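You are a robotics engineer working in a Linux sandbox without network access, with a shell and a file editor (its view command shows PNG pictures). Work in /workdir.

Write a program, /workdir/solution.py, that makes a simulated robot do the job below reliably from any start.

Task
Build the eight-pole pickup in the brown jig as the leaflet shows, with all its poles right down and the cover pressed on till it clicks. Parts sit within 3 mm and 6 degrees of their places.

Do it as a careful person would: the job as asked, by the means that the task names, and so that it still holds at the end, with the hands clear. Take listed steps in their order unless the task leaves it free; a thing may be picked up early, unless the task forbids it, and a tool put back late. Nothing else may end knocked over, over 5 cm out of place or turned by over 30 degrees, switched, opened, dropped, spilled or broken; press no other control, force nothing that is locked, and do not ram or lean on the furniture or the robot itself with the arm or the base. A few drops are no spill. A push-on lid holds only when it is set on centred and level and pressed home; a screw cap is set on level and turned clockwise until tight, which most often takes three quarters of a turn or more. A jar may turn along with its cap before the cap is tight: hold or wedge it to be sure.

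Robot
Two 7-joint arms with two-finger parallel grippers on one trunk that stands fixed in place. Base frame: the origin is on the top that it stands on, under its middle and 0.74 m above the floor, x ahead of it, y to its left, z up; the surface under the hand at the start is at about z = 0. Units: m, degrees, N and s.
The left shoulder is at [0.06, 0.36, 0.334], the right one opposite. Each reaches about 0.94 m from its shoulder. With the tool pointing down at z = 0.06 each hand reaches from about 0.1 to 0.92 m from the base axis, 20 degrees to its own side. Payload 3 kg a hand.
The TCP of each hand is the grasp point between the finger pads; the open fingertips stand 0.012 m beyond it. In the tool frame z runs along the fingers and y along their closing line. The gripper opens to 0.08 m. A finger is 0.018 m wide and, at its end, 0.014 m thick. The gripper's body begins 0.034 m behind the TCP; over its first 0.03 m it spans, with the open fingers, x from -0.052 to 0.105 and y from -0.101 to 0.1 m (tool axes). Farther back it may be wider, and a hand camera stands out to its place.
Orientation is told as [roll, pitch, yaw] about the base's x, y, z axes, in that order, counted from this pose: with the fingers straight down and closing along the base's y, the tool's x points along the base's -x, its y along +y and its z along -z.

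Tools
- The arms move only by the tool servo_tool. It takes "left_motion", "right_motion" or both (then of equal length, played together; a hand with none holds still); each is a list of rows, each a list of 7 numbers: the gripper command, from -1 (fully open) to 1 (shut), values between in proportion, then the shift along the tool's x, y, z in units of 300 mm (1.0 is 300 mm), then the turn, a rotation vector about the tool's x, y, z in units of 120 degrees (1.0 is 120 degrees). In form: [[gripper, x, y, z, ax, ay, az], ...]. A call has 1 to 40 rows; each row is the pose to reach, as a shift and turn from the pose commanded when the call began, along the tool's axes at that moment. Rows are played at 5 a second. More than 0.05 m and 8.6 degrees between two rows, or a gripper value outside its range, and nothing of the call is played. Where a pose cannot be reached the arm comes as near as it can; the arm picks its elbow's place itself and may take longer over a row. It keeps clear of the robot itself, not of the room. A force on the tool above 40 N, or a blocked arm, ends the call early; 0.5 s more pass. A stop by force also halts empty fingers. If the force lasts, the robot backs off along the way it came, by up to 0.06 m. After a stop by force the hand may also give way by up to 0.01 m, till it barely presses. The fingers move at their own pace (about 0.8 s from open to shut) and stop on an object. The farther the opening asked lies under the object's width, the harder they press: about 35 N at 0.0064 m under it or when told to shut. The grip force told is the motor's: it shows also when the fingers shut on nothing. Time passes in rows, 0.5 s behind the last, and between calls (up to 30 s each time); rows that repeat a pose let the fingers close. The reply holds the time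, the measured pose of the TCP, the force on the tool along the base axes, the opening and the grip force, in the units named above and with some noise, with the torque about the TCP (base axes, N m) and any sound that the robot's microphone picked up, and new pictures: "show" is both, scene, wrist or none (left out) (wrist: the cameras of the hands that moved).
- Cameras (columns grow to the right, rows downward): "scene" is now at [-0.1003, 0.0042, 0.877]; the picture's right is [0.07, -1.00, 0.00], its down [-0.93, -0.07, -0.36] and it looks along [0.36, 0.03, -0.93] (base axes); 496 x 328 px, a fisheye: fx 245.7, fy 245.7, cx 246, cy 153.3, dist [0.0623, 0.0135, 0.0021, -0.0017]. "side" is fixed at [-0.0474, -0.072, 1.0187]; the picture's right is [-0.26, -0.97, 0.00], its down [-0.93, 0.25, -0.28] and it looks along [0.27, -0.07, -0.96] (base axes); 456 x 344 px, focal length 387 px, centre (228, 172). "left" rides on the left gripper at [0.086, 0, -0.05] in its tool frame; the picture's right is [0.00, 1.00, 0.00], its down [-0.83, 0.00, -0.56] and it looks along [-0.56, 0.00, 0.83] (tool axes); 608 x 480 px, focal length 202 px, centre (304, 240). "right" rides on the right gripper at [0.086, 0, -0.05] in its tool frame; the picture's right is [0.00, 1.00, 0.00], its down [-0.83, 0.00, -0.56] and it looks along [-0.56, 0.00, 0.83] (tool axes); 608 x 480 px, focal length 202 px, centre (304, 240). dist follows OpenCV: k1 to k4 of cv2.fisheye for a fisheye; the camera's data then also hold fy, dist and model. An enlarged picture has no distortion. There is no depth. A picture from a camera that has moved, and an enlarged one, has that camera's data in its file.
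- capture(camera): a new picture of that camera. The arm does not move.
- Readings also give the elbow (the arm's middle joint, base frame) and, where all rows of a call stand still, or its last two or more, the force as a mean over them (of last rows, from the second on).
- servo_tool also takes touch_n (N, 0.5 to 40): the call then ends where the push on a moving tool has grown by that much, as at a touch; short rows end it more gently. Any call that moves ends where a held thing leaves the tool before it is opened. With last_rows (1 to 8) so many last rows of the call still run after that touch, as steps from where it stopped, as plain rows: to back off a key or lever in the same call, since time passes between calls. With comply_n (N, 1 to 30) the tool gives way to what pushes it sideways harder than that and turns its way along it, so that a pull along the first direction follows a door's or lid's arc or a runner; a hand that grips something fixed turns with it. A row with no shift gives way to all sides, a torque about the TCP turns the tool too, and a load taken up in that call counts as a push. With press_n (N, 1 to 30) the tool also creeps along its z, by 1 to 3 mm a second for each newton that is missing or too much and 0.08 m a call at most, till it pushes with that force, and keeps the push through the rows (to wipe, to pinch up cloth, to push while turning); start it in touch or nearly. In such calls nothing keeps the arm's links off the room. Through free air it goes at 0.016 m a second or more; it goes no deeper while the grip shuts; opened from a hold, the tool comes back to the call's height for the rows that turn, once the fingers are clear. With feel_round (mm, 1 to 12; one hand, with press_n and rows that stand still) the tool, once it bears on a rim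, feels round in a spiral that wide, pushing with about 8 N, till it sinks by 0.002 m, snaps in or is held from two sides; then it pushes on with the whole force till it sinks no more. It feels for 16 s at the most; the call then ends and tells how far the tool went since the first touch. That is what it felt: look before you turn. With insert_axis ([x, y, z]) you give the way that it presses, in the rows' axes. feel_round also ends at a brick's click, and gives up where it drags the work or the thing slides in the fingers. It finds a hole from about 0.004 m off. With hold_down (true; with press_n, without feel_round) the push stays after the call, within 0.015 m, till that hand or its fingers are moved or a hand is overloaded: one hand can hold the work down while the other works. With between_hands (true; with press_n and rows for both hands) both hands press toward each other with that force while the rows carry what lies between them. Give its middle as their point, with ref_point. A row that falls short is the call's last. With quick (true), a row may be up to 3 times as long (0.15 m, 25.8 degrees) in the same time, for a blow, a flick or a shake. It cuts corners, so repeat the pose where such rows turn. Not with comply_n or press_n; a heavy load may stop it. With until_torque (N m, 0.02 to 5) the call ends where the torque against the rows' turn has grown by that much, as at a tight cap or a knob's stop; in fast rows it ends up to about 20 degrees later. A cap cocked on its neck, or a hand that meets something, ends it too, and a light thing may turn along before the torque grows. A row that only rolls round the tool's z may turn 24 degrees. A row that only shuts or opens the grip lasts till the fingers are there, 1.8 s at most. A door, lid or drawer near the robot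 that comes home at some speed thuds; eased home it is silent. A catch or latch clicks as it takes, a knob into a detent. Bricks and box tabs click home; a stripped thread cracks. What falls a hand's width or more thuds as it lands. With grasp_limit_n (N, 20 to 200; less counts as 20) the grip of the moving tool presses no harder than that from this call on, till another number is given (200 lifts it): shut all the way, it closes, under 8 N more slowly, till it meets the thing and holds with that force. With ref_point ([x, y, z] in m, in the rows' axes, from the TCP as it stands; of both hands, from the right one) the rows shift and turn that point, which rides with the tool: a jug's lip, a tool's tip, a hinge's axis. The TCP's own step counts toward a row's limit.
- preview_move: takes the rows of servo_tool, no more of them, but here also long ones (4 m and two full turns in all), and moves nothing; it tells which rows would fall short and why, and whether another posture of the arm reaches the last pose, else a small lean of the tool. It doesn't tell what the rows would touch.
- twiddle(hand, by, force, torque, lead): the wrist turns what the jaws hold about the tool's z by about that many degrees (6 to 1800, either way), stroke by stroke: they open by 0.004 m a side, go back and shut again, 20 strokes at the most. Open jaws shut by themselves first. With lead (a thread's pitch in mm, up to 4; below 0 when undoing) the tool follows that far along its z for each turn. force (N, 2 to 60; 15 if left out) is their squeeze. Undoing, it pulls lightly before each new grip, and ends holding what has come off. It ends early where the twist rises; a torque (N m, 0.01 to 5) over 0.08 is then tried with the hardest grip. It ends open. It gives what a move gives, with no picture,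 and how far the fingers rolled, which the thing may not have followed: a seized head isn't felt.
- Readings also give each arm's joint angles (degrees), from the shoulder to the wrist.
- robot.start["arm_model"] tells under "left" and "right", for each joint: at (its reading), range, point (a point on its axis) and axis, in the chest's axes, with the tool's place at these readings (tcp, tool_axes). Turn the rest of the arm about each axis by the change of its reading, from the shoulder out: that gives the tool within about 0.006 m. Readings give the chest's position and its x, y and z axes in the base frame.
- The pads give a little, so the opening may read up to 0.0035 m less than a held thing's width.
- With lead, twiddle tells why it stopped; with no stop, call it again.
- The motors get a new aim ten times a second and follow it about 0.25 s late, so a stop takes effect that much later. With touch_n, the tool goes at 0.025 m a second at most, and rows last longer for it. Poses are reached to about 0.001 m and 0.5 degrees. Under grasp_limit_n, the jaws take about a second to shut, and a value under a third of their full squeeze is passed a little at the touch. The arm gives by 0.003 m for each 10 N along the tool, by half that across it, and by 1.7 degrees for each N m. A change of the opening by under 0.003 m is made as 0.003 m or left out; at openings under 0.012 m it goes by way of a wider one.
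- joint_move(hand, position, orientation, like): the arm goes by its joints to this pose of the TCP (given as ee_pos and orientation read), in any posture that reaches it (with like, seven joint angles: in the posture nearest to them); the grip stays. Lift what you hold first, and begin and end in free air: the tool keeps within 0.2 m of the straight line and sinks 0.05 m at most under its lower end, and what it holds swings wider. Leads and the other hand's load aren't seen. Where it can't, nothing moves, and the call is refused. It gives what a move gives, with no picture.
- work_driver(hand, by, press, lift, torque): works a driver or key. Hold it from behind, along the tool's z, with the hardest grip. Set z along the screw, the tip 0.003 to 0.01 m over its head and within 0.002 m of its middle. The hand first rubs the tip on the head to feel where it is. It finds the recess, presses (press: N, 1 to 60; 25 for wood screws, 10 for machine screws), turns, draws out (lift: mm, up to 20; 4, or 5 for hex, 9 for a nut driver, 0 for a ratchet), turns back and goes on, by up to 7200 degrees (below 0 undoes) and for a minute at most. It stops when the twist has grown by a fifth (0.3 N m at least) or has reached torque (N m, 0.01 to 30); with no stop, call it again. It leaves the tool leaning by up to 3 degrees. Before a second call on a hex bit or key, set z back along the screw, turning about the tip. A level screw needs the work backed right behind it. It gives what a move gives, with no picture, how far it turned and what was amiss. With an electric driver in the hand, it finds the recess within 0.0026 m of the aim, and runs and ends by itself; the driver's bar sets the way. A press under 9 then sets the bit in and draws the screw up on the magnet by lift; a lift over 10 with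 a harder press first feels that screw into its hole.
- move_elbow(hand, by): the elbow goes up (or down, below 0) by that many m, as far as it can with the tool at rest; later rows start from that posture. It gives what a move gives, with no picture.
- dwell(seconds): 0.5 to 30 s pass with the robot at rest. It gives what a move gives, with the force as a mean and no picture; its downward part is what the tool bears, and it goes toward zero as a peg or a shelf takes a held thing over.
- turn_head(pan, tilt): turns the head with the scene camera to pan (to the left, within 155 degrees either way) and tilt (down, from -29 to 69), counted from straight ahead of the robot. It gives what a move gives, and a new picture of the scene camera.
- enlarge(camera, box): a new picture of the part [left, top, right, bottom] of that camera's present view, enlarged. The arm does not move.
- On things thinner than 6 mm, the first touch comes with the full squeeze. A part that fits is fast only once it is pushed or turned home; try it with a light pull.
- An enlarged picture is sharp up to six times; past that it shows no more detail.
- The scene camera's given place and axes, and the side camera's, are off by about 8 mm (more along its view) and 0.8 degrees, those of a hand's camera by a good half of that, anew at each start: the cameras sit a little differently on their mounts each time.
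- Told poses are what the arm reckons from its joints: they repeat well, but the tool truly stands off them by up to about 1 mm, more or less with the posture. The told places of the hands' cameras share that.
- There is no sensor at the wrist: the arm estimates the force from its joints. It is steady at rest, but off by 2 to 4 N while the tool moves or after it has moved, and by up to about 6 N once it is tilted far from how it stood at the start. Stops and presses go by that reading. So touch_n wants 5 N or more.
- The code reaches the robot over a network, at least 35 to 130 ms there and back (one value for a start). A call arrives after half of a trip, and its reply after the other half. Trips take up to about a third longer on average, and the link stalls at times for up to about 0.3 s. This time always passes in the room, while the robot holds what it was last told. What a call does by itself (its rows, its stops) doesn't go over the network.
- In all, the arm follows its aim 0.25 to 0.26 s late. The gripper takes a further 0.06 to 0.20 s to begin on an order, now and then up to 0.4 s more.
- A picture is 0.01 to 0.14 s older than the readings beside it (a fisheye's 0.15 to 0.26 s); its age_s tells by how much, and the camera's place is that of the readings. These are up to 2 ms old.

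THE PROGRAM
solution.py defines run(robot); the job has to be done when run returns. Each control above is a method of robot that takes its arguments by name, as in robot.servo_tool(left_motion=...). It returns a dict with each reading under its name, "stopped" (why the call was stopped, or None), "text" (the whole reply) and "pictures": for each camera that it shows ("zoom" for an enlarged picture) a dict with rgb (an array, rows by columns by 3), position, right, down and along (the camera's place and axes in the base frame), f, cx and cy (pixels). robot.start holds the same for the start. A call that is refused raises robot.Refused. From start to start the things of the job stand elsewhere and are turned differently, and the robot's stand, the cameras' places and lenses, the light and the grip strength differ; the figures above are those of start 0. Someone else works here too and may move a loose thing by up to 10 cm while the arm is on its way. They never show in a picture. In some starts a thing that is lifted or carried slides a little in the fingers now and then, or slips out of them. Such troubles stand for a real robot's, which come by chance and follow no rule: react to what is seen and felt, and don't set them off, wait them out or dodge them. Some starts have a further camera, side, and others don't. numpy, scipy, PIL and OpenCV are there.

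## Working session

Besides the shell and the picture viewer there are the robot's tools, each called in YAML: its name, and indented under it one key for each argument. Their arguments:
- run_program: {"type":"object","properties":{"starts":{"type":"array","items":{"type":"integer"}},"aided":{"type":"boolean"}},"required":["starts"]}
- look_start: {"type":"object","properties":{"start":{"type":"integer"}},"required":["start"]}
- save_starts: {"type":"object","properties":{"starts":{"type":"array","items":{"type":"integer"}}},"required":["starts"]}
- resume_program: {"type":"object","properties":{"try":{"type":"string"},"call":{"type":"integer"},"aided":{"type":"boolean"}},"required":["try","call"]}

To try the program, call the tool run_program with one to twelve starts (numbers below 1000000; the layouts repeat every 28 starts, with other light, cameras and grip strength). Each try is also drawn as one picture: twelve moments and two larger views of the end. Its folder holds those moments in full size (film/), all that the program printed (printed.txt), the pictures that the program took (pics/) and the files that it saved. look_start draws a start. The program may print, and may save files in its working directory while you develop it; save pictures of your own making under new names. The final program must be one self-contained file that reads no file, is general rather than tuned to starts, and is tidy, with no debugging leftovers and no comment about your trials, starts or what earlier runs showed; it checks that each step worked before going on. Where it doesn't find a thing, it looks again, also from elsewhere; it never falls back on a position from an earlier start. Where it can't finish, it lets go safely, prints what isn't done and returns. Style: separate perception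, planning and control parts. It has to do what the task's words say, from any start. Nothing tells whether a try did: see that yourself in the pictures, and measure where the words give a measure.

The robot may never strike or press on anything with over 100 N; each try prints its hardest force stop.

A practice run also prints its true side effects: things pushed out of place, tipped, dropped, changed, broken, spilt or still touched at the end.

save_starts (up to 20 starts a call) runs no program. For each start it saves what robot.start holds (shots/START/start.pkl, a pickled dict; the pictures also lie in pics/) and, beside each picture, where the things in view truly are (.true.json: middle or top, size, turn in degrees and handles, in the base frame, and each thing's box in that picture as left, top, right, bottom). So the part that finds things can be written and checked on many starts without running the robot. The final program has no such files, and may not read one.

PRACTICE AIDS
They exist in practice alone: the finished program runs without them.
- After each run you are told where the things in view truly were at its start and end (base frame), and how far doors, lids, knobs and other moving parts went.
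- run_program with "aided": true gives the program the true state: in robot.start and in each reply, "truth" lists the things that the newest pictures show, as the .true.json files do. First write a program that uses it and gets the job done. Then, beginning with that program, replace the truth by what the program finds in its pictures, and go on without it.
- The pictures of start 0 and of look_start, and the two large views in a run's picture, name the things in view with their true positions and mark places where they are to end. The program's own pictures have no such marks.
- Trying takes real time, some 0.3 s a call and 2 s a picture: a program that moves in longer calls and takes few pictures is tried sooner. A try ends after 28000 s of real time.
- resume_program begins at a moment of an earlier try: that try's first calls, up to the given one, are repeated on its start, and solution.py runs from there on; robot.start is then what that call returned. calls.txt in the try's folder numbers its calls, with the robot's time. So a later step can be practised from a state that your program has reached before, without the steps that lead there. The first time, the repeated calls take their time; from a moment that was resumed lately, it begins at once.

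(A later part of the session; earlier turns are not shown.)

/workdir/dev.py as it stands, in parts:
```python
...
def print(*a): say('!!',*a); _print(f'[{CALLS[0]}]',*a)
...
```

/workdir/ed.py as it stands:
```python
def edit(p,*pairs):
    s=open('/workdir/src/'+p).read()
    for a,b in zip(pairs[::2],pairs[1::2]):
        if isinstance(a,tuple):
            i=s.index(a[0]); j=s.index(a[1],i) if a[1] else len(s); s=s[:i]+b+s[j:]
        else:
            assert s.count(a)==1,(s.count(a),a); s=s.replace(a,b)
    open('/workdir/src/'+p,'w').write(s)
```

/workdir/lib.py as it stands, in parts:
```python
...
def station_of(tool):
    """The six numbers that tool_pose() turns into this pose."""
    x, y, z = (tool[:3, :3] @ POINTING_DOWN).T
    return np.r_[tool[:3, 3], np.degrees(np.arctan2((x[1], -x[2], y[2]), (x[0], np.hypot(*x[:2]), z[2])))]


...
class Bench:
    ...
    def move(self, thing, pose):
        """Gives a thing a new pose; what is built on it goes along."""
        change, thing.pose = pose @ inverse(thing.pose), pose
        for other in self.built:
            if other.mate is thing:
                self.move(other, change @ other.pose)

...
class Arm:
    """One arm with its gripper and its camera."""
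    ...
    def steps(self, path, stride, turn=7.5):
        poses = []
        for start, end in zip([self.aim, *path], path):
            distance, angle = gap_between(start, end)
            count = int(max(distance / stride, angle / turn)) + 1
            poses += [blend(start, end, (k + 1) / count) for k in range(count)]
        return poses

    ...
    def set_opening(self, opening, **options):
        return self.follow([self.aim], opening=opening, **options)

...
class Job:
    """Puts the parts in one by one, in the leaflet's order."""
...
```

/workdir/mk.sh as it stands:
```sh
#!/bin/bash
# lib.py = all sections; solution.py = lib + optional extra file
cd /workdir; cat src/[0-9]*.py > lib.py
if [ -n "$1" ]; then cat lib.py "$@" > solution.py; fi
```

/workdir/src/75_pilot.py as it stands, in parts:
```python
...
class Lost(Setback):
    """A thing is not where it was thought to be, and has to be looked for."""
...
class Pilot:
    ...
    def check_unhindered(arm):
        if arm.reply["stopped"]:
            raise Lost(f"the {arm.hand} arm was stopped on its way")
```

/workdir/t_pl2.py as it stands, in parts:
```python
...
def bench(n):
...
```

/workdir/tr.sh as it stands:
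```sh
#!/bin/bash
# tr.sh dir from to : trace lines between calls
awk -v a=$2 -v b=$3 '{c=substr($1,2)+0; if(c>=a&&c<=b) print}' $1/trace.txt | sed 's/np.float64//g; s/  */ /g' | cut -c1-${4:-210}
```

```bash
cd /workdir && ./mk.sh dev.py && ./py -c "import solution"
```

```text
(no output)
```

run_program:
  starts: [33,40,41,43,45,47,48,51,52,54,56,57]

```text
start 33: the program ran to its end; ended at 374 s after 335 calls; force stops 0; side effects: none; picture: runs/026_start33/film.png
truly, at the start (base frame, m): brass baseplate middle [0.21, -0.233, 0.009], turned 63.0 degrees; flat ceramic magnet middle [0.3, -0.329, 0.003], turned -119.0 degrees; wound copper coil middle [0.2, -0.344, 0.006], turned -86.0 degrees; wound copper coil middle [0.432, -0.092, 0.006], turned -98.0 degrees; steel pole piece middle [0.469, -0.019, 0.012], turned -143.0 degrees; steel pole piece middle [0.391, -0.07, 0.012], turned -105.0 degrees; steel pole piece middle [0.463, -0.194, 0.012], turned -4.0 degrees; steel pole piece middle [0.309, -0.27, 0.012], turned 36.0 degrees; steel pole piece middle [0.421, -0.381, 0.012], turned -24.0 degrees; steel pole piece middle [0.367, -0.289, 0.012], turned 75.0 degrees; steel pole piece middle [0.37, -0.161, 0.012], turned -63.0 degrees; cream pickup cover middle [0.274, -0.056, 0.008], turned -27.0 degrees; pickup leaflet middle [0.594, -0.167, 0.133], turned -89.0 degrees; carton leaflet middle [0.504, -0.72, 0.133], turned -90.0 degrees; boxed tuner set middle [0.3, -0.575, 0.017], turned -90.0 degrees; boxed pickup middle [0.225, -0.46, 0.018], turned 0.0 degrees
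truly, at the end (base frame, m): brass baseplate middle [0.325, -0.196, 0.023], turned 90.0 degrees; flat ceramic magnet middle [0.325, -0.197, 0.019], turned -90.0 degrees; wound copper coil middle [0.337, -0.196, 0.028], turned 90.0 degrees; wound copper coil middle [0.313, -0.196, 0.028], turned -90.0 degrees; steel pole piece middle [0.337, -0.187, 0.028], turned -173.0 degrees; steel pole piece middle [0.337, -0.168, 0.028], turned -121.0 degrees; steel pole piece middle [0.313, -0.225, 0.028], turned -19.0 degrees; steel pole piece middle [0.313, -0.168, 0.028], turned 35.0 degrees; steel pole piece middle [0.337, -0.206, 0.028], turned 37.0 degrees; steel pole piece middle [0.337, -0.225, 0.028], turned -24.0 degrees; steel pole piece middle [0.313, -0.206, 0.028], turned 78.0 degrees; steel pole piece middle [0.312, -0.187, 0.028], turned -82.0 degrees; cream pickup cover middle [0.325, -0.196, 0.029], turned 90.0 degrees; pickup leaflet middle [0.594, -0.167, 0.133], turned -89.0 degrees; brown shipping carton back top flap middle [0.204, -0.78, 0.011], turned to 0.0 degrees (shut 90.0, open 0.0); boxed bridge middle [0.3, -0.82, 0.014], turned -90.0 degrees
truly, parts that move: brown shipping carton left top flap turns from 90 (shut) to 0 (open) degrees: 0 at the start, 0 to 0 on the way, 0 at the end; brown shipping carton back top flap turns from 90 (shut) to 0 (open) degrees: 0 at the start, 0 to 0 on the way, 0 at the end
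[333] The pickup is built.
real 758 calls 335

start 40: the program ran to its end; ended at 483 s after 429 calls; force stops 0; side effects: none; picture: runs/026_start40/film.png
truly, at the start (base frame, m): brass baseplate middle [0.241, -0.094, 0.009], turned 109.0 degrees; flat ceramic magnet middle [0.233, -0.301, 0.003], turned 96.0 degrees; wound copper coil middle [0.114, -0.045, 0.006], turned 107.0 degrees; wound copper coil middle [0.457, -0.078, 0.006], turned -88.0 degrees; steel pole piece middle [0.337, -0.271, 0.012], turned -78.0 degrees; steel pole piece middle [0.308, -0.318, 0.012], turned 97.0 degrees; steel pole piece middle [0.355, -0.393, 0.012], turned -107.0 degrees; steel pole piece middle [0.418, -0.382, 0.012], turned 101.0 degrees; steel pole piece middle [0.44, -0.146, 0.012], turned 4.0 degrees; steel pole piece middle [0.307, -0.366, 0.012], turned 116.0 degrees; steel pole piece middle [0.216, -0.169, 0.012], turned -20.0 degrees; cream pickup cover middle [0.384, -0.078, 0.008], turned 86.0 degrees; pickup leaflet middle [0.594, -0.119, 0.133], turned -88.0 degrees; boxed tuner set middle [0.3, -0.575, 0.017], turned -90.0 degrees; boxed pickup middle [0.225, -0.46, 0.018], turned 0.0 degrees; brown shipping carton left top flap middle [0.2, -0.6, 0.008], turned to 0.0 degrees (shut 90.0, open 0.0)
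truly, at the end (base frame, m): brass baseplate middle [0.325, -0.196, 0.023], turned 90.0 degrees; flat ceramic magnet middle [0.325, -0.196, 0.019], turned -90.0 degrees; wound copper coil middle [0.314, -0.196, 0.028], turned 90.0 degrees; wound copper coil middle [0.337, -0.196, 0.028], turned -90.0 degrees; steel pole piece middle [0.313, -0.167, 0.028], turned -78.0 degrees; steel pole piece middle [0.313, -0.224, 0.028], turned 99.0 degrees; steel pole piece middle [0.337, -0.206, 0.028], turned -107.0 degrees; steel pole piece middle [0.338, -0.187, 0.028], turned 150.0 degrees; steel pole piece middle [0.336, -0.225, 0.028], turned 104.0 degrees; steel pole piece middle [0.313, -0.186, 0.028], turned 9.0 degrees; steel pole piece middle [0.337, -0.167, 0.028], turned 128.0 degrees; steel pole piece middle [0.313, -0.205, 0.028], turned -8.0 degrees; cream pickup cover middle [0.325, -0.196, 0.029], turned 90.0 degrees; pickup leaflet middle [0.594, -0.119, 0.133], turned -88.0 degrees; brown shipping carton back top flap middle [0.204, -0.78, 0.011], turned to 0.0 degrees (shut 90.0, open 0.0); boxed bridge middle [0.3, -0.82, 0.014], turned -90.0 degrees
truly, parts that move: brown shipping carton left top flap turns from 90 (shut) to 0 (open) degrees: 0 at the start, 0 to 0 on the way, 0 at the end; brown shipping carton front top flap turns from 90 (shut) to 0 (open) degrees: 0 at the start, 0 to 0 on the way, 0 at the end; brown shipping carton back top flap turns from 90 (shut) to 0 (open) degrees: 0 at the start, 0 to 0 on the way, 0 at the end; brown shipping carton back wall turns from 90 (shut) to 0 (open) degrees: 178 at the start, 178 to 178 on the way, 178 at the end; brown shipping carton left wall turns from 90 (shut) to 0 (open) degrees: 2 at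 the start, 2 to 2 on the way, 2 at the end
[77] Setback: the magnet is not where it was.
[425] The pickup is built.
real 947 calls 427

start 41: the program ran to its end; ended at 451 s after 401 calls; force stops 0; side effects: none; picture: runs/026_start41/film.png
truly, at the start (base frame, m): brass baseplate middle [0.148, -0.087, 0.009], turned 75.0 degrees; flat ceramic magnet middle [0.358, -0.394, 0.003], turned -147.0 degrees; wound copper coil middle [0.255, -0.395, 0.006], turned -16.0 degrees; wound copper coil middle [0.132, -0.226, 0.006], turned 88.0 degrees; steel pole piece middle [0.223, -0.314, 0.012], turned -30.0 degrees; steel pole piece middle [0.365, -0.273, 0.012], turned 15.0 degrees; steel pole piece middle [0.431, -0.081, 0.012], turned -48.0 degrees; cream pickup cover middle [0.351, -0.067, 0.008], turned 130.0 degrees; pickup leaflet middle [0.571, -0.204, 0.133], turned -92.0 degrees; boxed tuner set middle [0.3, -0.575, 0.017], turned -90.0 degrees; carton leaflet middle [0.504, -0.72, 0.133], turned -90.0 degrees; boxed knob set middle [0.3, -0.7, 0.015], turned -90.0 degrees; boxed pickup middle [0.225, -0.46, 0.018], turned 0.0 degrees; brown shipping carton left top flap middle [0.2, -0.6, 0.008], turned to 0.0 degrees (shut 90.0, open 0.0); brown shipping carton front top flap middle [0.204, -0.63, 0.002], turned to 0.0 degrees (shut 90.0, open 0.0); brown shipping carton left wall middle [0.115, -0.6, 0.008], turned to 2.0 degrees (shut 90.0, open 0.0)
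truly, at the end (base frame, m): brass baseplate middle [0.326, -0.196, 0.023], turned 90.0 degrees; flat ceramic magnet middle [0.326, -0.196, 0.019], turned -90.0 degrees; wound copper coil middle [0.337, -0.196, 0.028], turned 90.0 degrees; wound copper coil middle [0.314, -0.196, 0.028], turned 89.0 degrees; steel pole piece middle [0.313, -0.225, 0.028], turned 23.0 degrees; steel pole piece middle [0.337, -0.224, 0.028], turned -11.0 degrees; steel pole piece middle [0.314, -0.206, 0.028], turned 143.0 degrees; steel pole piece middle [0.337, -0.205, 0.028], turned -16.0 degrees; steel pole piece middle [0.314, -0.167, 0.028], turned 14.0 degrees; steel pole piece middle [0.314, -0.187, 0.028], turned -154.0 degrees; steel pole piece middle [0.337, -0.187, 0.028], turned -63.0 degrees; steel pole piece middle [0.337, -0.168, 0.028], turned 5.0 degrees; cream pickup cover middle [0.326, -0.196, 0.029], turned 89.0 degrees; pickup leaflet middle [0.571, -0.204, 0.133], turned -92.0 degrees; brown shipping carton back top flap middle [0.204, -0.78, 0.011], turned to 0.0 degrees (shut 90.0, open 0.0); boxed bridge middle [0.3, -0.82, 0.014], turned -90.0 degrees
truly, parts that move: brown shipping carton left top flap turns from 90 (shut) to 0 (open) degrees: 0 at the start, 0 to 0 on the way, 0 at the end; brown shipping carton front top flap turns from 90 (shut) to 0 (open) degrees: 0 at the start, 0 to 0 on the way, 0 at the end; brown shipping carton left wall turns from 90 (shut) to 0 (open) degrees: 2 at the start, 2 to 2 on the way, 2 at the end; brown shipping carton back top flap turns from 90 (shut) to 0 (open) degrees: 0 at the start, 0 to 0 on the way, 0 at the end
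[51] Setback: the baseplate is not where it was.
[399] The pickup is built.
real 885 calls 401

start 43: the program ran to its end; ended at 426 s after 358 calls; force stops 0; side effects: none; picture: runs/026_start43/film.png
truly, at the start (base frame, m): brass baseplate middle [0.162, -0.25, 0.009], turned 114.0 degrees; flat ceramic magnet middle [0.088, -0.124, 0.003], turned 21.0 degrees; wound copper coil middle [0.3, -0.319, 0.006], turned -55.0 degrees; wound copper coil middle [0.452, -0.079, 0.006], turned -102.0 degrees; steel pole piece middle [0.262, -0.101, 0.012], turned -61.0 degrees; steel pole piece middle [0.372, -0.221, 0.012], turned 147.0 degrees; steel pole piece middle [0.432, -0.171, 0.012], turned 52.0 degrees; steel pole piece middle [0.279, -0.172, 0.012], turned 10.0 degrees; steel pole piece middle [0.41, -0.133, 0.012], turned 164.0 degrees; steel pole piece middle [0.39, -0.017, 0.012], turned 124.0 degrees; steel pole piece middle [0.243, -0.2, 0.012], turned 91.0 degrees; cream pickup cover middle [0.266, -0.036, 0.008], turned -3.0 degrees; pickup leaflet middle [0.587, -0.126, 0.133], turned -91.0 degrees; boxed pickup middle [0.225, -0.46, 0.018], turned 0.0 degrees; boxed tuner set middle [0.3, -0.575, 0.017], turned -90.0 degrees; carton leaflet middle [0.504, -0.72, 0.133], turned -90.0 degrees
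truly, at the end (base frame, m): brass baseplate middle [0.326, -0.196, 0.023], turned 90.0 degrees; flat ceramic magnet middle [0.325, -0.196, 0.019], turned -90.0 degrees; wound copper coil middle [0.313, -0.196, 0.028], turned -90.0 degrees; wound copper coil middle [0.337, -0.196, 0.028], turned -90.0 degrees; steel pole piece middle [0.313, -0.225, 0.028], turned -60.0 degrees; steel pole piece middle [0.313, -0.168, 0.028], turned 148.0 degrees; steel pole piece middle [0.337, -0.225, 0.028], turned -42.0 degrees; steel pole piece middle [0.337, -0.168, 0.028], turned 37.0 degrees; steel pole piece middle [0.313, -0.187, 0.028], turned 11.0 degrees; steel pole piece middle [0.337, -0.187, 0.028], turned 149.0 degrees; steel pole piece middle [0.337, -0.206, 0.028], turned 109.0 degrees; steel pole piece middle [0.313, -0.206, 0.028], turned 107.0 degrees; cream pickup cover middle [0.326, -0.196, 0.029], turned -90.0 degrees; pickup leaflet middle [0.587, -0.126, 0.133], turned -91.0 degrees; brown shipping carton back top flap middle [0.204, -0.78, 0.011], turned to 0.0 degrees (shut 90.0, open 0.0); boxed bridge middle [0.3, -0.82, 0.014], turned -90.0 degrees
truly, parts that move: brown shipping carton left top flap turns from 90 (shut) to 0 (open) degrees: 0 at the start, 0 to 0 on the way, 0 at the end; brown shipping carton back top flap turns from 90 (shut) to 0 (open) degrees: 0 at the start, 0 to 0 on the way, 0 at the end; brown shipping carton left wall turns from 90 (shut) to 0 (open) degrees: 2 at the start, 2 to 2 on the way, 2 at the end
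[354] The pickup is built.
real 837 calls 356

start 45: the program ran to its end; ended at 434 s after 382 calls; force stops 0; side effects: none; picture: runs/026_start45/film.png
truly, at the start (base frame, m): brass baseplate middle [0.237, -0.213, 0.009], turned 54.0 degrees; flat ceramic magnet middle [0.193, -0.381, 0.003], turned -49.0 degrees; wound copper coil middle [0.125, -0.156, 0.006], turned 109.0 degrees; wound copper coil middle [0.438, -0.143, 0.006], turned -124.0 degrees; steel pole piece middle [0.364, -0.296, 0.012], turned -16.0 degrees; steel pole piece middle [0.381, -0.141, 0.012], turned 31.0 degrees; steel pole piece middle [0.371, -0.214, 0.012], turned 123.0 degrees; steel pole piece middle [0.372, -0.25, 0.012], turned -27.0 degrees; steel pole piece middle [0.311, -0.301, 0.012], turned -129.0 degrees; cream pickup cover middle [0.294, -0.033, 0.008], turned 0.0 degrees; pickup leaflet middle [0.588, -0.145, 0.133], turned -91.0 degrees; carton leaflet middle [0.504, -0.72, 0.133], turned -90.0 degrees; boxed tuner set middle [0.3, -0.575, 0.017], turned -90.0 degrees; boxed pickup middle [0.225, -0.46, 0.018], turned 0.0 degrees; boxed knob set middle [0.3, -0.7, 0.015], turned -90.0 degrees; brown shipping carton left top flap middle [0.2, -0.6, 0.008], turned to 0.0 degrees (shut 90.0, open 0.0)
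truly, at the end (base frame, m): brass baseplate middle [0.325, -0.196, 0.023], turned 90.0 degrees; flat ceramic magnet middle [0.324, -0.196, 0.019], turned -90.0 degrees; wound copper coil middle [0.312, -0.196, 0.028], turned 90.0 degrees; wound copper coil middle [0.337, -0.196, 0.028], turned -90.0 degrees; steel pole piece middle [0.338, -0.206, 0.028], turned -16.0 degrees; steel pole piece middle [0.338, -0.168, 0.028], turned -89.0 degrees; steel pole piece middle [0.312, -0.186, 0.028], turned 30.0 degrees; steel pole piece middle [0.312, -0.168, 0.028], turned 123.0 degrees; steel pole piece middle [0.337, -0.225, 0.028], turned 179.0 degrees; steel pole piece middle [0.312, -0.205, 0.028], turned -26.0 degrees; steel pole piece middle [0.337, -0.187, 0.028], turned -97.0 degrees; steel pole piece middle [0.312, -0.225, 0.028], turned -128.0 degrees; cream pickup cover middle [0.325, -0.196, 0.029], turned -90.0 degrees; pickup leaflet middle [0.588, -0.145, 0.133], turned -91.0 degrees; brown shipping carton back top flap middle [0.204, -0.78, 0.011], turned to 0.0 degrees (shut 90.0, open 0.0); boxed bridge middle [0.3, -0.82, 0.014], turned -90.0 degrees
truly, parts that move: brown shipping carton left top flap turns from 90 (shut) to 0 (open) degrees: 0 at the start, 0 to 0 on the way, 0 at the end; brown shipping carton back top flap turns from 90 (shut) to 0 (open) degrees: 0 at the start, 0 to 0 on the way, 0 at the end
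[380] The pickup is built.
real 855 calls 382

start 47: the program ran to its end; ended at 650 s after 543 calls; force stops 0; side effects: none; picture: runs/026_start47/film.png
truly, at the start (base frame, m): brass baseplate middle [0.193, -0.14, 0.009], turned -91.0 degrees; flat ceramic magnet middle [0.206, -0.289, 0.003], turned 87.0 degrees; wound copper coil middle [0.261, -0.351, 0.006], turned 99.0 degrees; wound copper coil middle [0.403, -0.065, 0.006], turned -62.0 degrees; steel pole piece middle [0.279, -0.223, 0.012], turned -38.0 degrees; steel pole piece middle [0.387, -0.408, 0.012], turned -62.0 degrees; steel pole piece middle [0.451, -0.165, 0.012], turned -96.0 degrees; steel pole piece middle [0.259, -0.193, 0.012], turned 65.0 degrees; cream pickup cover middle [0.307, -0.033, 0.008], turned 3.0 degrees; pickup leaflet middle [0.586, -0.141, 0.133], turned -89.0 degrees; carton leaflet middle [0.504, -0.72, 0.133], turned -90.0 degrees; boxed tuner set middle [0.3, -0.575, 0.017], turned -90.0 degrees; boxed pickup middle [0.225, -0.46, 0.018], turned 0.0 degrees; teal guitar body middle [0.346, 0.221, 0.035], turned -90.0 degrees; boxed knob set middle [0.3, -0.7, 0.015], turned -90.0 degrees; brown shipping carton left top flap middle [0.2, -0.6, 0.008], turned to 0.0 degrees (shut 90.0, open 0.0)
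truly, at the end (base frame, m): brass baseplate middle [0.325, -0.195, 0.023], turned -90.0 degrees; flat ceramic magnet middle [0.326, -0.196, 0.019], turned 90.0 degrees; wound copper coil middle [0.337, -0.196, 0.028], turned 90.0 degrees; wound copper coil middle [0.313, -0.196, 0.028], turned -90.0 degrees; steel pole piece middle [0.313, -0.186, 0.028], turned 13.0 degrees; steel pole piece middle [0.313, -0.205, 0.028], turned 76.0 degrees; steel pole piece middle [0.313, -0.225, 0.028], turned -133.0 degrees; steel pole piece middle [0.337, -0.205, 0.028], turned -12.0 degrees; steel pole piece middle [0.337, -0.187, 0.028], turned -61.0 degrees; steel pole piece middle [0.337, -0.167, 0.028], turned 34.0 degrees; steel pole piece middle [0.337, -0.225, 0.028], turned 89.0 degrees; cream pickup cover middle [0.325, -0.195, 0.029], turned -90.0 degrees; pickup leaflet middle [0.586, -0.141, 0.133], turned -89.0 degrees; brown shipping carton back top flap middle [0.204, -0.78, 0.011], turned to 0.0 degrees (shut 90.0, open 0.0); boxed bridge middle [0.3, -0.82, 0.014], turned -90.0 degrees; boxed knob set middle [0.3, -0.7, 0.015], turned -90.0 degrees
truly, parts that move: brown shipping carton left top flap turns from 90 (shut) to 0 (open) degrees: 0 at the start, 0 to 0 on the way, 0 at the end; brown shipping carton front top flap turns from 90 (shut) to 0 (open) degrees: 0 at the start, 0 to 0 on the way, 0 at the end; brown shipping carton back top flap turns from 90 (shut) to 0 (open) degrees: 0 at the start, 0 to 0 on the way, 0 at the end; brown shipping carton left bottom flap turns from 90 (shut) to 0 (open) degrees: 0 at the start, 0 to 0 on the way, 0 at the end; brown shipping carton left wall turns from 90 (shut) to 0 (open) degrees: 2 at the start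, 2 to 2 on the way, 2 at the end
[83] Setback: the left arm was stopped on its way.
[243] Setback: the left arm was stopped on its way.
[541] The pickup is built.
real 1194 calls 543

start 48: the program ran to its end; ended at 434 s after 409 calls; force stops 0; side effects: none; picture: runs/026_start48/film.png
truly, at the start (base frame, m): brass baseplate middle [0.101, -0.139, 0.009], turned 22.0 degrees; flat ceramic magnet middle [0.185, -0.139, 0.003], turned 108.0 degrees; wound copper coil middle [0.199, -0.314, 0.006], turned -5.0 degrees; wound copper coil middle [0.431, -0.117, 0.006], turned -75.0 degrees; steel pole piece middle [0.319, -0.312, 0.012], turned -151.0 degrees; steel pole piece middle [0.374, -0.115, 0.012], turned 71.0 degrees; steel pole piece middle [0.266, -0.185, 0.012], turned -46.0 degrees; steel pole piece middle [0.349, -0.39, 0.012], turned -110.0 degrees; steel pole piece middle [0.331, -0.275, 0.012], turned -49.0 degrees; steel pole piece middle [0.366, -0.327, 0.012], turned -10.0 degrees; steel pole piece middle [0.372, -0.205, 0.012], turned -163.0 degrees; cream pickup cover middle [0.289, -0.068, 0.008], turned 128.0 degrees; pickup leaflet middle [0.579, -0.15, 0.133], turned -90.0 degrees; carton leaflet middle [0.504, -0.72, 0.133], turned -90.0 degrees; boxed tuner set middle [0.3, -0.575, 0.017], turned -90.0 degrees; boxed pickup middle [0.225, -0.46, 0.018], turned 0.0 degrees
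truly, at the end (base frame, m): brass baseplate middle [0.325, -0.196, 0.023], turned 90.0 degrees; flat ceramic magnet middle [0.325, -0.196, 0.019], turned 90.0 degrees; wound copper coil middle [0.313, -0.196, 0.028], turned 90.0 degrees; wound copper coil middle [0.337, -0.196, 0.028], turned -91.0 degrees; steel pole piece middle [0.312, -0.225, 0.028], turned -152.0 degrees; steel pole piece middle [0.312, -0.187, 0.028], turned -46.0 degrees; steel pole piece middle [0.337, -0.224, 0.028], turned -114.0 degrees; steel pole piece middle [0.312, -0.205, 0.028], turned -44.0 degrees; steel pole piece middle [0.337, -0.206, 0.028], turned 72.0 degrees; cream pickup cover middle [0.325, -0.196, 0.029], turned 90.0 degrees; pickup leaflet middle [0.579, -0.15, 0.133], turned -90.0 degrees; brown shipping carton back top flap middle [0.204, -0.78, 0.011], turned to 0.0 degrees (shut 90.0, open 0.0); boxed bridge middle [0.3, -0.82, 0.014], turned -90.0 degrees; boxed knob set middle [0.3, -0.7, 0.015], turned -90.0 degrees; brown shipping carton back wall middle [0.115, -0.78, 0.011], turned to 178.0 degrees (shut 90.0, open 0.0)
truly, parts that move: brown shipping carton back top flap turns from 90 (shut) to 0 (open) degrees: 0 at the start, 0 to 0 on the way, 0 at the end; brown shipping carton left top flap turns from 90 (shut) to 0 (open) degrees: 0 at the start, 0 to 0 on the way, 0 at the end; brown shipping carton back wall turns from 90 (shut) to 0 (open) degrees: 178 at the start, 178 to 178 on the way, 178 at the end
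[330] Setback: the cover is not where it was.
[406] The pickup is built.
real 881 calls 408

start 51: the program ran to its end; ended at 386 s after 345 calls; force stops 0; side effects: none; picture: runs/026_start51/film.png
truly, at the start (base frame, m): brass baseplate middle [0.221, -0.052, 0.009], turned 35.0 degrees; flat ceramic magnet middle [0.303, -0.343, 0.003], turned 146.0 degrees; wound copper coil middle [0.195, -0.212, 0.006], turned -7.0 degrees; wound copper coil middle [0.423, -0.078, 0.006], turned 71.0 degrees; steel pole piece middle [0.371, -0.171, 0.012], turned 104.0 degrees; steel pole piece middle [0.357, -0.323, 0.012], turned -166.0 degrees; steel pole piece middle [0.277, -0.253, 0.012], turned 64.0 degrees; cream pickup cover middle [0.335, -0.065, 0.008], turned 0.0 degrees; pickup leaflet middle [0.593, -0.122, 0.133], turned -91.0 degrees; carton leaflet middle [0.504, -0.72, 0.133], turned -90.0 degrees; boxed tuner set middle [0.3, -0.575, 0.017], turned -90.0 degrees; hardware leaflet middle [0.614, 0.38, 0.133], turned -90.0 degrees; boxed pickup middle [0.225, -0.46, 0.018], turned 0.0 degrees; teal guitar body middle [0.346, 0.221, 0.035], turned -90.0 degrees; boxed knob set middle [0.3, -0.7, 0.015], turned -90.0 degrees; brown shipping carton left top flap middle [0.2, -0.6, 0.008], turned to 0.0 degrees (shut 90.0, open 0.0)
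truly, at the end (base frame, m): brass baseplate middle [0.325, -0.196, 0.023], turned 90.0 degrees; flat ceramic magnet middle [0.325, -0.196, 0.019], turned 90.0 degrees; wound copper coil middle [0.313, -0.196, 0.028], turned -90.0 degrees; wound copper coil middle [0.337, -0.196, 0.028], turned 90.0 degrees; steel pole piece middle [0.337, -0.168, 0.028], turned -52.0 degrees; steel pole piece middle [0.313, -0.186, 0.028], turned -86.0 degrees; steel pole piece middle [0.337, -0.224, 0.028], turned 43.0 degrees; steel pole piece middle [0.337, -0.206, 0.028], turned 77.0 degrees; steel pole piece middle [0.313, -0.167, 0.028], turned 102.0 degrees; steel pole piece middle [0.338, -0.187, 0.028], turned -111.0 degrees; steel pole piece middle [0.313, -0.225, 0.028], turned -166.0 degrees; steel pole piece middle [0.313, -0.206, 0.028], turned 64.0 degrees; cream pickup cover middle [0.325, -0.196, 0.029], turned -90.0 degrees; pickup leaflet middle [0.593, -0.122, 0.133], turned -91.0 degrees; brown shipping carton back top flap middle [0.204, -0.78, 0.011], turned to 0.0 degrees (shut 90.0, open 0.0); boxed bridge middle [0.3, -0.82, 0.014], turned -90.0 degrees
truly, parts that move: brown shipping carton left top flap turns from 90 (shut) to 0 (open) degrees: 0 at the start, 0 to 0 on the way, 0 at the end; brown shipping carton left wall turns from 90 (shut) to 0 (open) degrees: 2 at the start, 2 to 2 on the way, 2 at the end; brown shipping carton back top flap turns from 90 (shut) to 0 (open) degrees: 0 at the start, 0 to 0 on the way, 0 at the end
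[130] Setback: the coil has to be taken in another way.
[343] The pickup is built.
real 743 calls 345

start 52: the program ran to its end; ended at 398 s after 390 calls; force stops 0; side effects: none; picture: runs/026_start52/film.png
truly, at the start (base frame, m): brass baseplate middle [0.221, -0.083, 0.009], turned -100.0 degrees; flat ceramic magnet middle [0.226, -0.255, 0.003], turned 83.0 degrees; wound copper coil middle [0.104, -0.159, 0.006], turned -156.0 degrees; wound copper coil middle [0.317, -0.334, 0.006], turned 31.0 degrees; steel pole piece middle [0.372, -0.119, 0.012], turned -89.0 degrees; steel pole piece middle [0.275, -0.19, 0.012], turned 24.0 degrees; steel pole piece middle [0.422, -0.124, 0.012], turned -84.0 degrees; steel pole piece middle [0.361, -0.272, 0.012], turned -38.0 degrees; cream pickup cover middle [0.353, -0.046, 0.008], turned -10.0 degrees; pickup leaflet middle [0.57, -0.203, 0.133], turned -86.0 degrees; carton leaflet middle [0.504, -0.72, 0.133], turned -90.0 degrees; boxed tuner set middle [0.3, -0.575, 0.017], turned -90.0 degrees; boxed knob set middle [0.3, -0.7, 0.015], turned -90.0 degrees; boxed pickup middle [0.225, -0.46, 0.018], turned 0.0 degrees; brown shipping carton left top flap middle [0.2, -0.6, 0.008], turned to 0.0 degrees (shut 90.0, open 0.0); brown shipping carton front top flap middle [0.204, -0.63, 0.002], turned to 0.0 degrees (shut 90.0, open 0.0)
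truly, at the end (base frame, m): brass baseplate middle [0.326, -0.196, 0.023], turned -90.0 degrees; flat ceramic magnet middle [0.326, -0.196, 0.019], turned 90.0 degrees; wound copper coil middle [0.338, -0.196, 0.028], turned -90.0 degrees; wound copper coil middle [0.313, -0.196, 0.028], turned 90.0 degrees; steel pole piece middle [0.313, -0.187, 0.028], turned -89.0 degrees; steel pole piece middle [0.314, -0.168, 0.028], turned 24.0 degrees; steel pole piece middle [0.338, -0.205, 0.028], turned -22.0 degrees; steel pole piece middle [0.338, -0.167, 0.028], turned -74.0 degrees; steel pole piece middle [0.338, -0.186, 0.028], turned -84.0 degrees; steel pole piece middle [0.338, -0.224, 0.028], turned -150.0 degrees; steel pole piece middle [0.314, -0.206, 0.028], turned -38.0 degrees; steel pole piece middle [0.314, -0.225, 0.028], turned 44.0 degrees; cream pickup cover middle [0.326, -0.196, 0.029], turned -90.0 degrees; pickup leaflet middle [0.57, -0.203, 0.133], turned -86.0 degrees; brown shipping carton back top flap middle [0.204, -0.78, 0.011], turned to 0.0 degrees (shut 90.0, open 0.0); boxed bridge middle [0.3, -0.82, 0.014], turned -90.0 degrees
truly, parts that move: brown shipping carton left top flap turns from 90 (shut) to 0 (open) degrees: 0 at the start, 0 to 0 on the way, 0 at the end; brown shipping carton front top flap turns from 90 (shut) to 0 (open) degrees: 0 at the start, 0 to 0 on the way, 0 at the end; brown shipping carton back top flap turns from 90 (shut) to 0 (open) degrees: 0 at the start, 0 to 0 on the way, 0 at the end; brown shipping carton left wall turns from 90 (shut) to 0 (open) degrees: 2 at the start, 2 to 2 on the way, 2 at the end
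[48] Setback: the baseplate is not where it was.
[388] The pickup is built.
real 850 calls 390

start 54: the program ran to its end; ended at 461 s after 421 calls; force stops 0; side effects: none; picture: runs/026_start54/film.png
truly, at the start (base frame, m): brass baseplate middle [0.097, -0.164, 0.009], turned 144.0 degrees; flat ceramic magnet middle [0.241, -0.293, 0.003], turned -107.0 degrees; wound copper coil middle [0.285, -0.363, 0.006], turned 90.0 degrees; wound copper coil middle [0.428, -0.094, 0.006], turned -102.0 degrees; steel pole piece middle [0.279, -0.138, 0.012], turned -100.0 degrees; steel pole piece middle [0.371, -0.23, 0.012], turned 146.0 degrees; steel pole piece middle [0.262, -0.175, 0.012], turned 115.0 degrees; steel pole piece middle [0.359, -0.383, 0.012], turned -55.0 degrees; steel pole piece middle [0.293, -0.109, 0.012], turned -42.0 degrees; steel pole piece middle [0.306, -0.272, 0.012], turned -137.0 degrees; cream pickup cover middle [0.359, -0.067, 0.008], turned 89.0 degrees; pickup leaflet middle [0.579, -0.15, 0.133], turned -90.0 degrees; boxed tuner set middle [0.3, -0.575, 0.017], turned -90.0 degrees; boxed pickup middle [0.225, -0.46, 0.018], turned 0.0 degrees; carton leaflet middle [0.504, -0.72, 0.133], turned -90.0 degrees; brown shipping carton left top flap middle [0.2, -0.6, 0.008], turned to 0.0 degrees (shut 90.0, open 0.0)
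truly, at the end (base frame, m): brass baseplate middle [0.325, -0.196, 0.023], turned -90.0 degrees; flat ceramic magnet middle [0.325, -0.196, 0.019], turned -90.0 degrees; wound copper coil middle [0.313, -0.196, 0.028], turned 90.0 degrees; wound copper coil middle [0.337, -0.196, 0.028], turned 90.0 degrees; steel pole piece middle [0.337, -0.206, 0.028], turned 85.0 degrees; steel pole piece middle [0.313, -0.187, 0.028], turned -99.0 degrees; steel pole piece middle [0.312, -0.168, 0.028], turned 149.0 degrees; steel pole piece middle [0.313, -0.206, 0.028], turned 113.0 degrees; steel pole piece middle [0.336, -0.225, 0.028], turned -55.0 degrees; steel pole piece middle [0.337, -0.168, 0.028], turned -43.0 degrees; steel pole piece middle [0.313, -0.225, 0.028], turned -138.0 degrees; steel pole piece middle [0.337, -0.186, 0.028], turned -111.0 degrees; cream pickup cover middle [0.325, -0.196, 0.029], turned 90.0 degrees; pickup leaflet middle [0.579, -0.15, 0.133], turned -90.0 degrees; brown shipping carton back top flap middle [0.204, -0.78, 0.011], turned to 0.0 degrees (shut 90.0, open 0.0); boxed bridge middle [0.3, -0.82, 0.014], turned -90.0 degrees
truly, parts that move: brown shipping carton left top flap turns from 90 (shut) to 0 (open) degrees: 0 at the start, 0 to 0 on the way, 0 at the end; brown shipping carton back top flap turns from 90 (shut) to 0 (open) degrees: 0 at the start, 0 to 0 on the way, 0 at the end
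[62] Setback: the baseplate is not where it was.
[413] The pickup is built.
real 928 calls 415

start 56: the program ran to its end; ended at 383 s after 351 calls; force stops 0; side effects: none; picture: runs/026_start56/film.png
truly, at the start (base frame, m): brass baseplate middle [0.246, -0.26, 0.009], turned 130.0 degrees; flat ceramic magnet middle [0.143, -0.117, 0.003], turned -122.0 degrees; wound copper coil middle [0.225, -0.043, 0.006], turned 2.0 degrees; wound copper coil middle [0.111, -0.219, 0.006], turned 71.0 degrees; steel pole piece middle [0.341, -0.415, 0.012], turned -29.0 degrees; steel pole piece middle [0.435, -0.035, 0.012], turned -109.0 degrees; steel pole piece middle [0.454, -0.104, 0.012], turned 95.0 degrees; steel pole piece middle [0.281, -0.369, 0.012], turned 123.0 degrees; steel pole piece middle [0.346, -0.313, 0.012], turned 35.0 degrees; steel pole piece middle [0.389, -0.189, 0.012], turned -40.0 degrees; cream pickup cover middle [0.34, -0.066, 0.008], turned -6.0 degrees; pickup leaflet middle [0.581, -0.15, 0.133], turned -90.0 degrees; carton leaflet middle [0.504, -0.72, 0.133], turned -90.0 degrees; boxed tuner set middle [0.3, -0.575, 0.017], turned -90.0 degrees; boxed pickup middle [0.225, -0.46, 0.018], turned 0.0 degrees; boxed knob set middle [0.3, -0.7, 0.015], turned -90.0 degrees
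truly, at the end (base frame, m): brass baseplate middle [0.325, -0.196, 0.023], turned 90.0 degrees; flat ceramic magnet middle [0.326, -0.196, 0.019], turned 90.0 degrees; wound copper coil middle [0.314, -0.196, 0.028], turned 90.0 degrees; wound copper coil middle [0.338, -0.196, 0.028], turned 90.0 degrees; steel pole piece middle [0.338, -0.225, 0.028], turned -30.0 degrees; steel pole piece middle [0.337, -0.206, 0.028], turned -126.0 degrees; steel pole piece middle [0.337, -0.187, 0.028], turned 79.0 degrees; steel pole piece middle [0.338, -0.168, 0.028], turned 142.0 degrees; steel pole piece middle [0.313, -0.187, 0.028], turned -135.0 degrees; steel pole piece middle [0.314, -0.206, 0.028], turned 37.0 degrees; steel pole piece middle [0.313, -0.224, 0.028], turned -165.0 degrees; steel pole piece middle [0.313, -0.168, 0.028], turned -55.0 degrees; cream pickup cover middle [0.325, -0.196, 0.029], turned 90.0 degrees; pickup leaflet middle [0.581, -0.15, 0.133], turned -90.0 degrees; brown shipping carton back top flap middle [0.204, -0.78, 0.011], turned to 0.0 degrees (shut 90.0, open 0.0); boxed bridge middle [0.3, -0.82, 0.014], turned -90.0 degrees
truly, parts that move: brown shipping carton left top flap turns from 90 (shut) to 0 (open) degrees: 0 at the start, 0 to 0 on the way, 0 at the end; brown shipping carton front top flap turns from 90 (shut) to 0 (open) degrees: 0 at the start, 0 to 0 on the way, 0 at the end; brown shipping carton back top flap turns from 90 (shut) to 0 (open) degrees: 0 at the start, 0 to 0 on the way, 0 at the end; brown shipping carton back wall turns from 90 (shut) to 0 (open) degrees: 178 at the start, 178 to 178 on the way, 178 at the end; brown shipping carton left wall turns from 90 (shut) to 0 (open) degrees: 2 at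 the start, 2 to 2 on the way, 2 at the end; brown shipping carton left bottom flap turns from 90 (shut) to 0 (open) degrees: 0 at the start, 0 to 0 on the way, 0 at the end
[92] Setback: the magnet is held so that it cannot be set in.
[349] The pickup is built.
real 776 calls 351

start 57: the program ran to its end; ended at 512 s after 440 calls; force stops 0; side effects: none; picture: runs/026_start57/film.png
truly, at the start (base frame, m): brass baseplate middle [0.159, -0.109, 0.009], turned -99.0 degrees; flat ceramic magnet middle [0.278, -0.283, 0.003], turned -4.0 degrees; wound copper coil middle [0.208, -0.312, 0.006], turned 83.0 degrees; wound copper coil middle [0.452, -0.091, 0.006], turned -78.0 degrees; steel pole piece middle [0.446, -0.021, 0.012], turned -106.0 degrees; steel pole piece middle [0.408, -0.404, 0.012], turned 10.0 degrees; steel pole piece middle [0.372, -0.166, 0.012], turned -8.0 degrees; steel pole piece middle [0.298, -0.382, 0.012], turned -10.0 degrees; steel pole piece middle [0.381, -0.195, 0.012], turned -68.0 degrees; steel pole piece middle [0.373, -0.234, 0.012], turned 77.0 degrees; cream pickup cover middle [0.329, -0.071, 0.008], turned -120.0 degrees; pickup leaflet middle [0.59, -0.14, 0.133], turned -91.0 degrees; boxed tuner set middle [0.3, -0.575, 0.017], turned -90.0 degrees; boxed pickup middle [0.225, -0.46, 0.018], turned 0.0 degrees; carton leaflet middle [0.504, -0.72, 0.133], turned -90.0 degrees; brown shipping carton left top flap middle [0.2, -0.6, 0.008], turned to 0.0 degrees (shut 90.0, open 0.0)
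truly, at the end (base frame, m): brass baseplate middle [0.326, -0.196, 0.023], turned -90.0 degrees; flat ceramic magnet middle [0.326, -0.196, 0.019], turned 90.0 degrees; wound copper coil middle [0.314, -0.196, 0.028], turned 90.0 degrees; wound copper coil middle [0.338, -0.195, 0.028], turned -90.0 degrees; steel pole piece middle [0.338, -0.224, 0.028], turned 126.0 degrees; steel pole piece middle [0.339, -0.205, 0.028], turned -91.0 degrees; steel pole piece middle [0.339, -0.186, 0.028], turned 10.0 degrees; steel pole piece middle [0.314, -0.225, 0.028], turned -8.0 degrees; steel pole piece middle [0.339, -0.167, 0.028], turned -10.0 degrees; steel pole piece middle [0.314, -0.186, 0.028], turned -68.0 degrees; steel pole piece middle [0.313, -0.206, 0.028], turned 77.0 degrees; steel pole piece middle [0.314, -0.168, 0.028], turned -16.0 degrees; cream pickup cover middle [0.326, -0.196, 0.029], turned -90.0 degrees; pickup leaflet middle [0.59, -0.14, 0.133], turned -91.0 degrees; brown shipping carton back top flap middle [0.204, -0.78, 0.011], turned to 0.0 degrees (shut 90.0, open 0.0); boxed bridge middle [0.3, -0.82, 0.014], turned -90.0 degrees
truly, parts that move: brown shipping carton left top flap turns from 90 (shut) to 0 (open) degrees: 0 at the start, 0 to 0 on the way, 0 at the end; brown shipping carton back top flap turns from 90 (shut) to 0 (open) degrees: 0 at the start, 0 to 0 on the way, 0 at the end; brown shipping carton left wall turns from 90 (shut) to 0 (open) degrees: 2 at the start, 2 to 2 on the way, 2 at the end
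[51] Setback: the baseplate is not where it was.
[438] The pickup is built.
real 941 calls 440
```

```bash
cd /workdir; ./tr.sh runs/026_start47 78 84 220; ./tr.sh runs/026_start47 237 244 220; for d in runs/026_*; do n=$(grep -n "MOVE cover" $d/trace.txt | tail -1 | cut -d: -f1); echo $d $(tail -n +$n $d/trace.txt | grep "press_n\|HEARD\|ENTER" | sed 's/.*F \(\[[^]]*\]\).*press_n.: \([0-9]*\).*/\2\1/; s/.*ENTER.*/|/; s/.*HEARD/HEARD/; s/  */ /g'); done
```

```text
[78] l follow t=102 [ 207.1 -266.1 59.6 86.6 30. 0.1] err [-0.02 0.17 0.25] F [2.5 0. 0.3] w 10.5 
[79] l jump t=104 [ 295. -203. 59. 89. 30. -0.] False q [ 39. 39. 21. 126. -30. -9. -188.] dq 9 w 0.0 stopped (left hand): the held thing left the tool; the commanded pose is now the measured one
[80] l follow t=106 [ 292.1 -204. 58.4 88.8 29.9 -0.3] err [-2.8 -1. -0.8] F [1.8 0. 1.3] w 0.0 
[81] l follow t=108 [ 292.1 -204. 58.4 88.8 29.9 -0.3] err [-2.8 -1. -0.8] F [1.8 0.1 1.4] w 23.0 
[82] l follow t=109 [ 292.1 -203.6 68.4 88.8 29.9 -0.3] err [-2.74 -0.6 -1.32] F [1.9 0. 0.8] w 23.0 
[83] l follow t=110 [ 291.5 -203.9 94.1 88.8 29.9 -0.3] err [-0.6 -0.3 0.7] F [ 1.5 -0.8 0. ] w 23.0 
[83] !! Setback: the left arm was stopped on its way.
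[84] l jump t=111 [ 297. -201. 99. 100. 28. 4.] True q [ 36. 33. 26. 129. -27. -3. -179.] dq 3 w 23.0 
[237] l follow t=267 [235. -68. 76.6 -45. 0.3 0. ] err [-0.1 -0.01 0.29] F [ 1.1 -0.6 0.7] w 8.5 
[239] l follow t=268 [ 286.2 -146.3 76.3 -45.1 0.2 0. ] err [-25.52 40.56 -0.01] F [ 1.8 -0.5 0.3] w 0.0 NO stopped in row 3 (left hand): the held thing left the tool; the commanded pose is now the measured one 
[240] l follow t=270 [ 286.2 -146.5 76.3 -45.1 0.1 -0. ] err [ 0. -0.2 0. ] F [ 0.8 0. -1.2] w 0.0 
[241] l follow t=272 [ 286.2 -146.5 76.3 -45.1 0.1 -0. ] err [ 0. -0.2 0. ] F [ 0.8 0. -1.2] w 20.0 
[242] l follow t=273 [ 285.9 -146.3 93.6 -45.1 0.1 -0. ] err [-0.3 0. -0.15] F [1.1 0.2 0. ] w 20.0 
[243] l follow t=274 [ 286. -146.3 118.8 -45.1 0.1 -0. ] err [0.1 0. 0.2] F [0.8 0.6 0.1] w 20.0 
[243] !! Setback: the left arm was stopped on its way.
runs/026_start33 | 16[-4.1 6.9 15.3] 24[-3.3 7.7 22.8] HEARD snap 30[-2.6 10.1 29.6]
runs/026_start40 | 16[-3.5 7.3 15.6] HEARD snap 24[-6.6 10.9 24. ]
runs/026_start41 | 16[-3.1 4.5 15. ] 24[-3.7 7.2 25.4] HEARD snap 30[-2.6 6.3 28.6]
runs/026_start43 | 16[-1.7 6.1 15.1] HEARD snap 24[-3.1 9.5 22. ]
runs/026_start45 | 16[-2.3 3.1 14.9] 24[-2.1 5.9 22.9] HEARD snap 30[-3.7 9. 31.5]
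runs/026_start47 | 16[-0.9 3.2 16.9] HEARD snap 24[-1.8 6.6 23.9]
runs/026_start48 | 16[-3.8 6.4 15.7] HEARD snap 24[-4.1 9.5 24.4]
runs/026_start51 | 16[-4.3 6.4 14.9] HEARD snap 24[-3.8 8.6 23.5]
runs/026_start52 | 16[-2.5 6. 15. ] HEARD snap 24[-3.8 7. 23.3]
runs/026_start54 | 16[-4.9 5.8 15.6] HEARD snap 24[-5.4 10.5 24.7]
runs/026_start56 | 16[-3.5 9.2 17.1] HEARD snap 24[-2.7 7.4 23.6]
runs/026_start57 | 16[-3.3 5.3 15.7] HEARD snap 24[-3.2 8.1 24.3]
```

```bash
cd /workdir && cat > e1.py <<'E'
from ed import edit
edit('75_pilot.py','''            raise Lost(f"the {arm.hand} arm was stopped on its way")''','''            raise Lost(f"the {arm.hand} arm was stopped on its way, or its load has slipped")''')
E
PYTHONPATH=/workdir python3 e1.py; cat > x5.py <<'E'

# ---- practice: parts let fall on the way
MOST_SETBACKS=14
_run5=run
def run(robot):
    rng=np.random.default_rng(int(abs(robot.start['left_joint angles'][0]*1000+robot.start['pictures']['scene']['f']*100))+SEED)
    plan=set(rng.choice(4,1).tolist())|set((4+rng.choice(9,2,replace=False)).tolist()); state=dict(armed=False,done=set(),job=None)
    _carry=Job.carry
    def carry(job,arm,move):
        n=len(job.bench.built); state['armed']=bool(move.seat) and n in plan and n not in state['done']; state['n']=n; state['w']=arm.opening
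        try: return _carry(job,arm,move)
        finally: state['armed']=False
    Job.carry=carry
    _follow=Arm.follow
    def follow(arm,path,stride=40.0,*a,**k):
        if not(state['armed'] and stride==40.0): return _follow(arm,path,stride,*a,**k)
        state['armed']=False; state['done'].add(state['n'])
        poses=arm.steps(path,stride)[:36]; cut=int(len(poses)*rng.uniform(0.35,1.0)); poses=(poses+poses[-1:]*2)[:cut+2]
        rows=arm.rows(poses)
        for r in rows[max(cut-1,0):]: r[0]=1-2*(state['w']+12)/80
        arm.reply=robot.servo_tool(**{arm.hand+'_motion':rows}); arm.aim=arm.pose
        print('DROP',state['n'],station_of(arm.pose).round())
        arm.set_opening(0.0,rest=4); arm.reply={**arm.reply,'stopped':'the held thing left the tool'}
        return False
    Arm.follow=follow
    _run5(robot)
SEED=1
E
./mk.sh dev.py x5.py && ./py -c "import solution"
```

```text
(no output)
```

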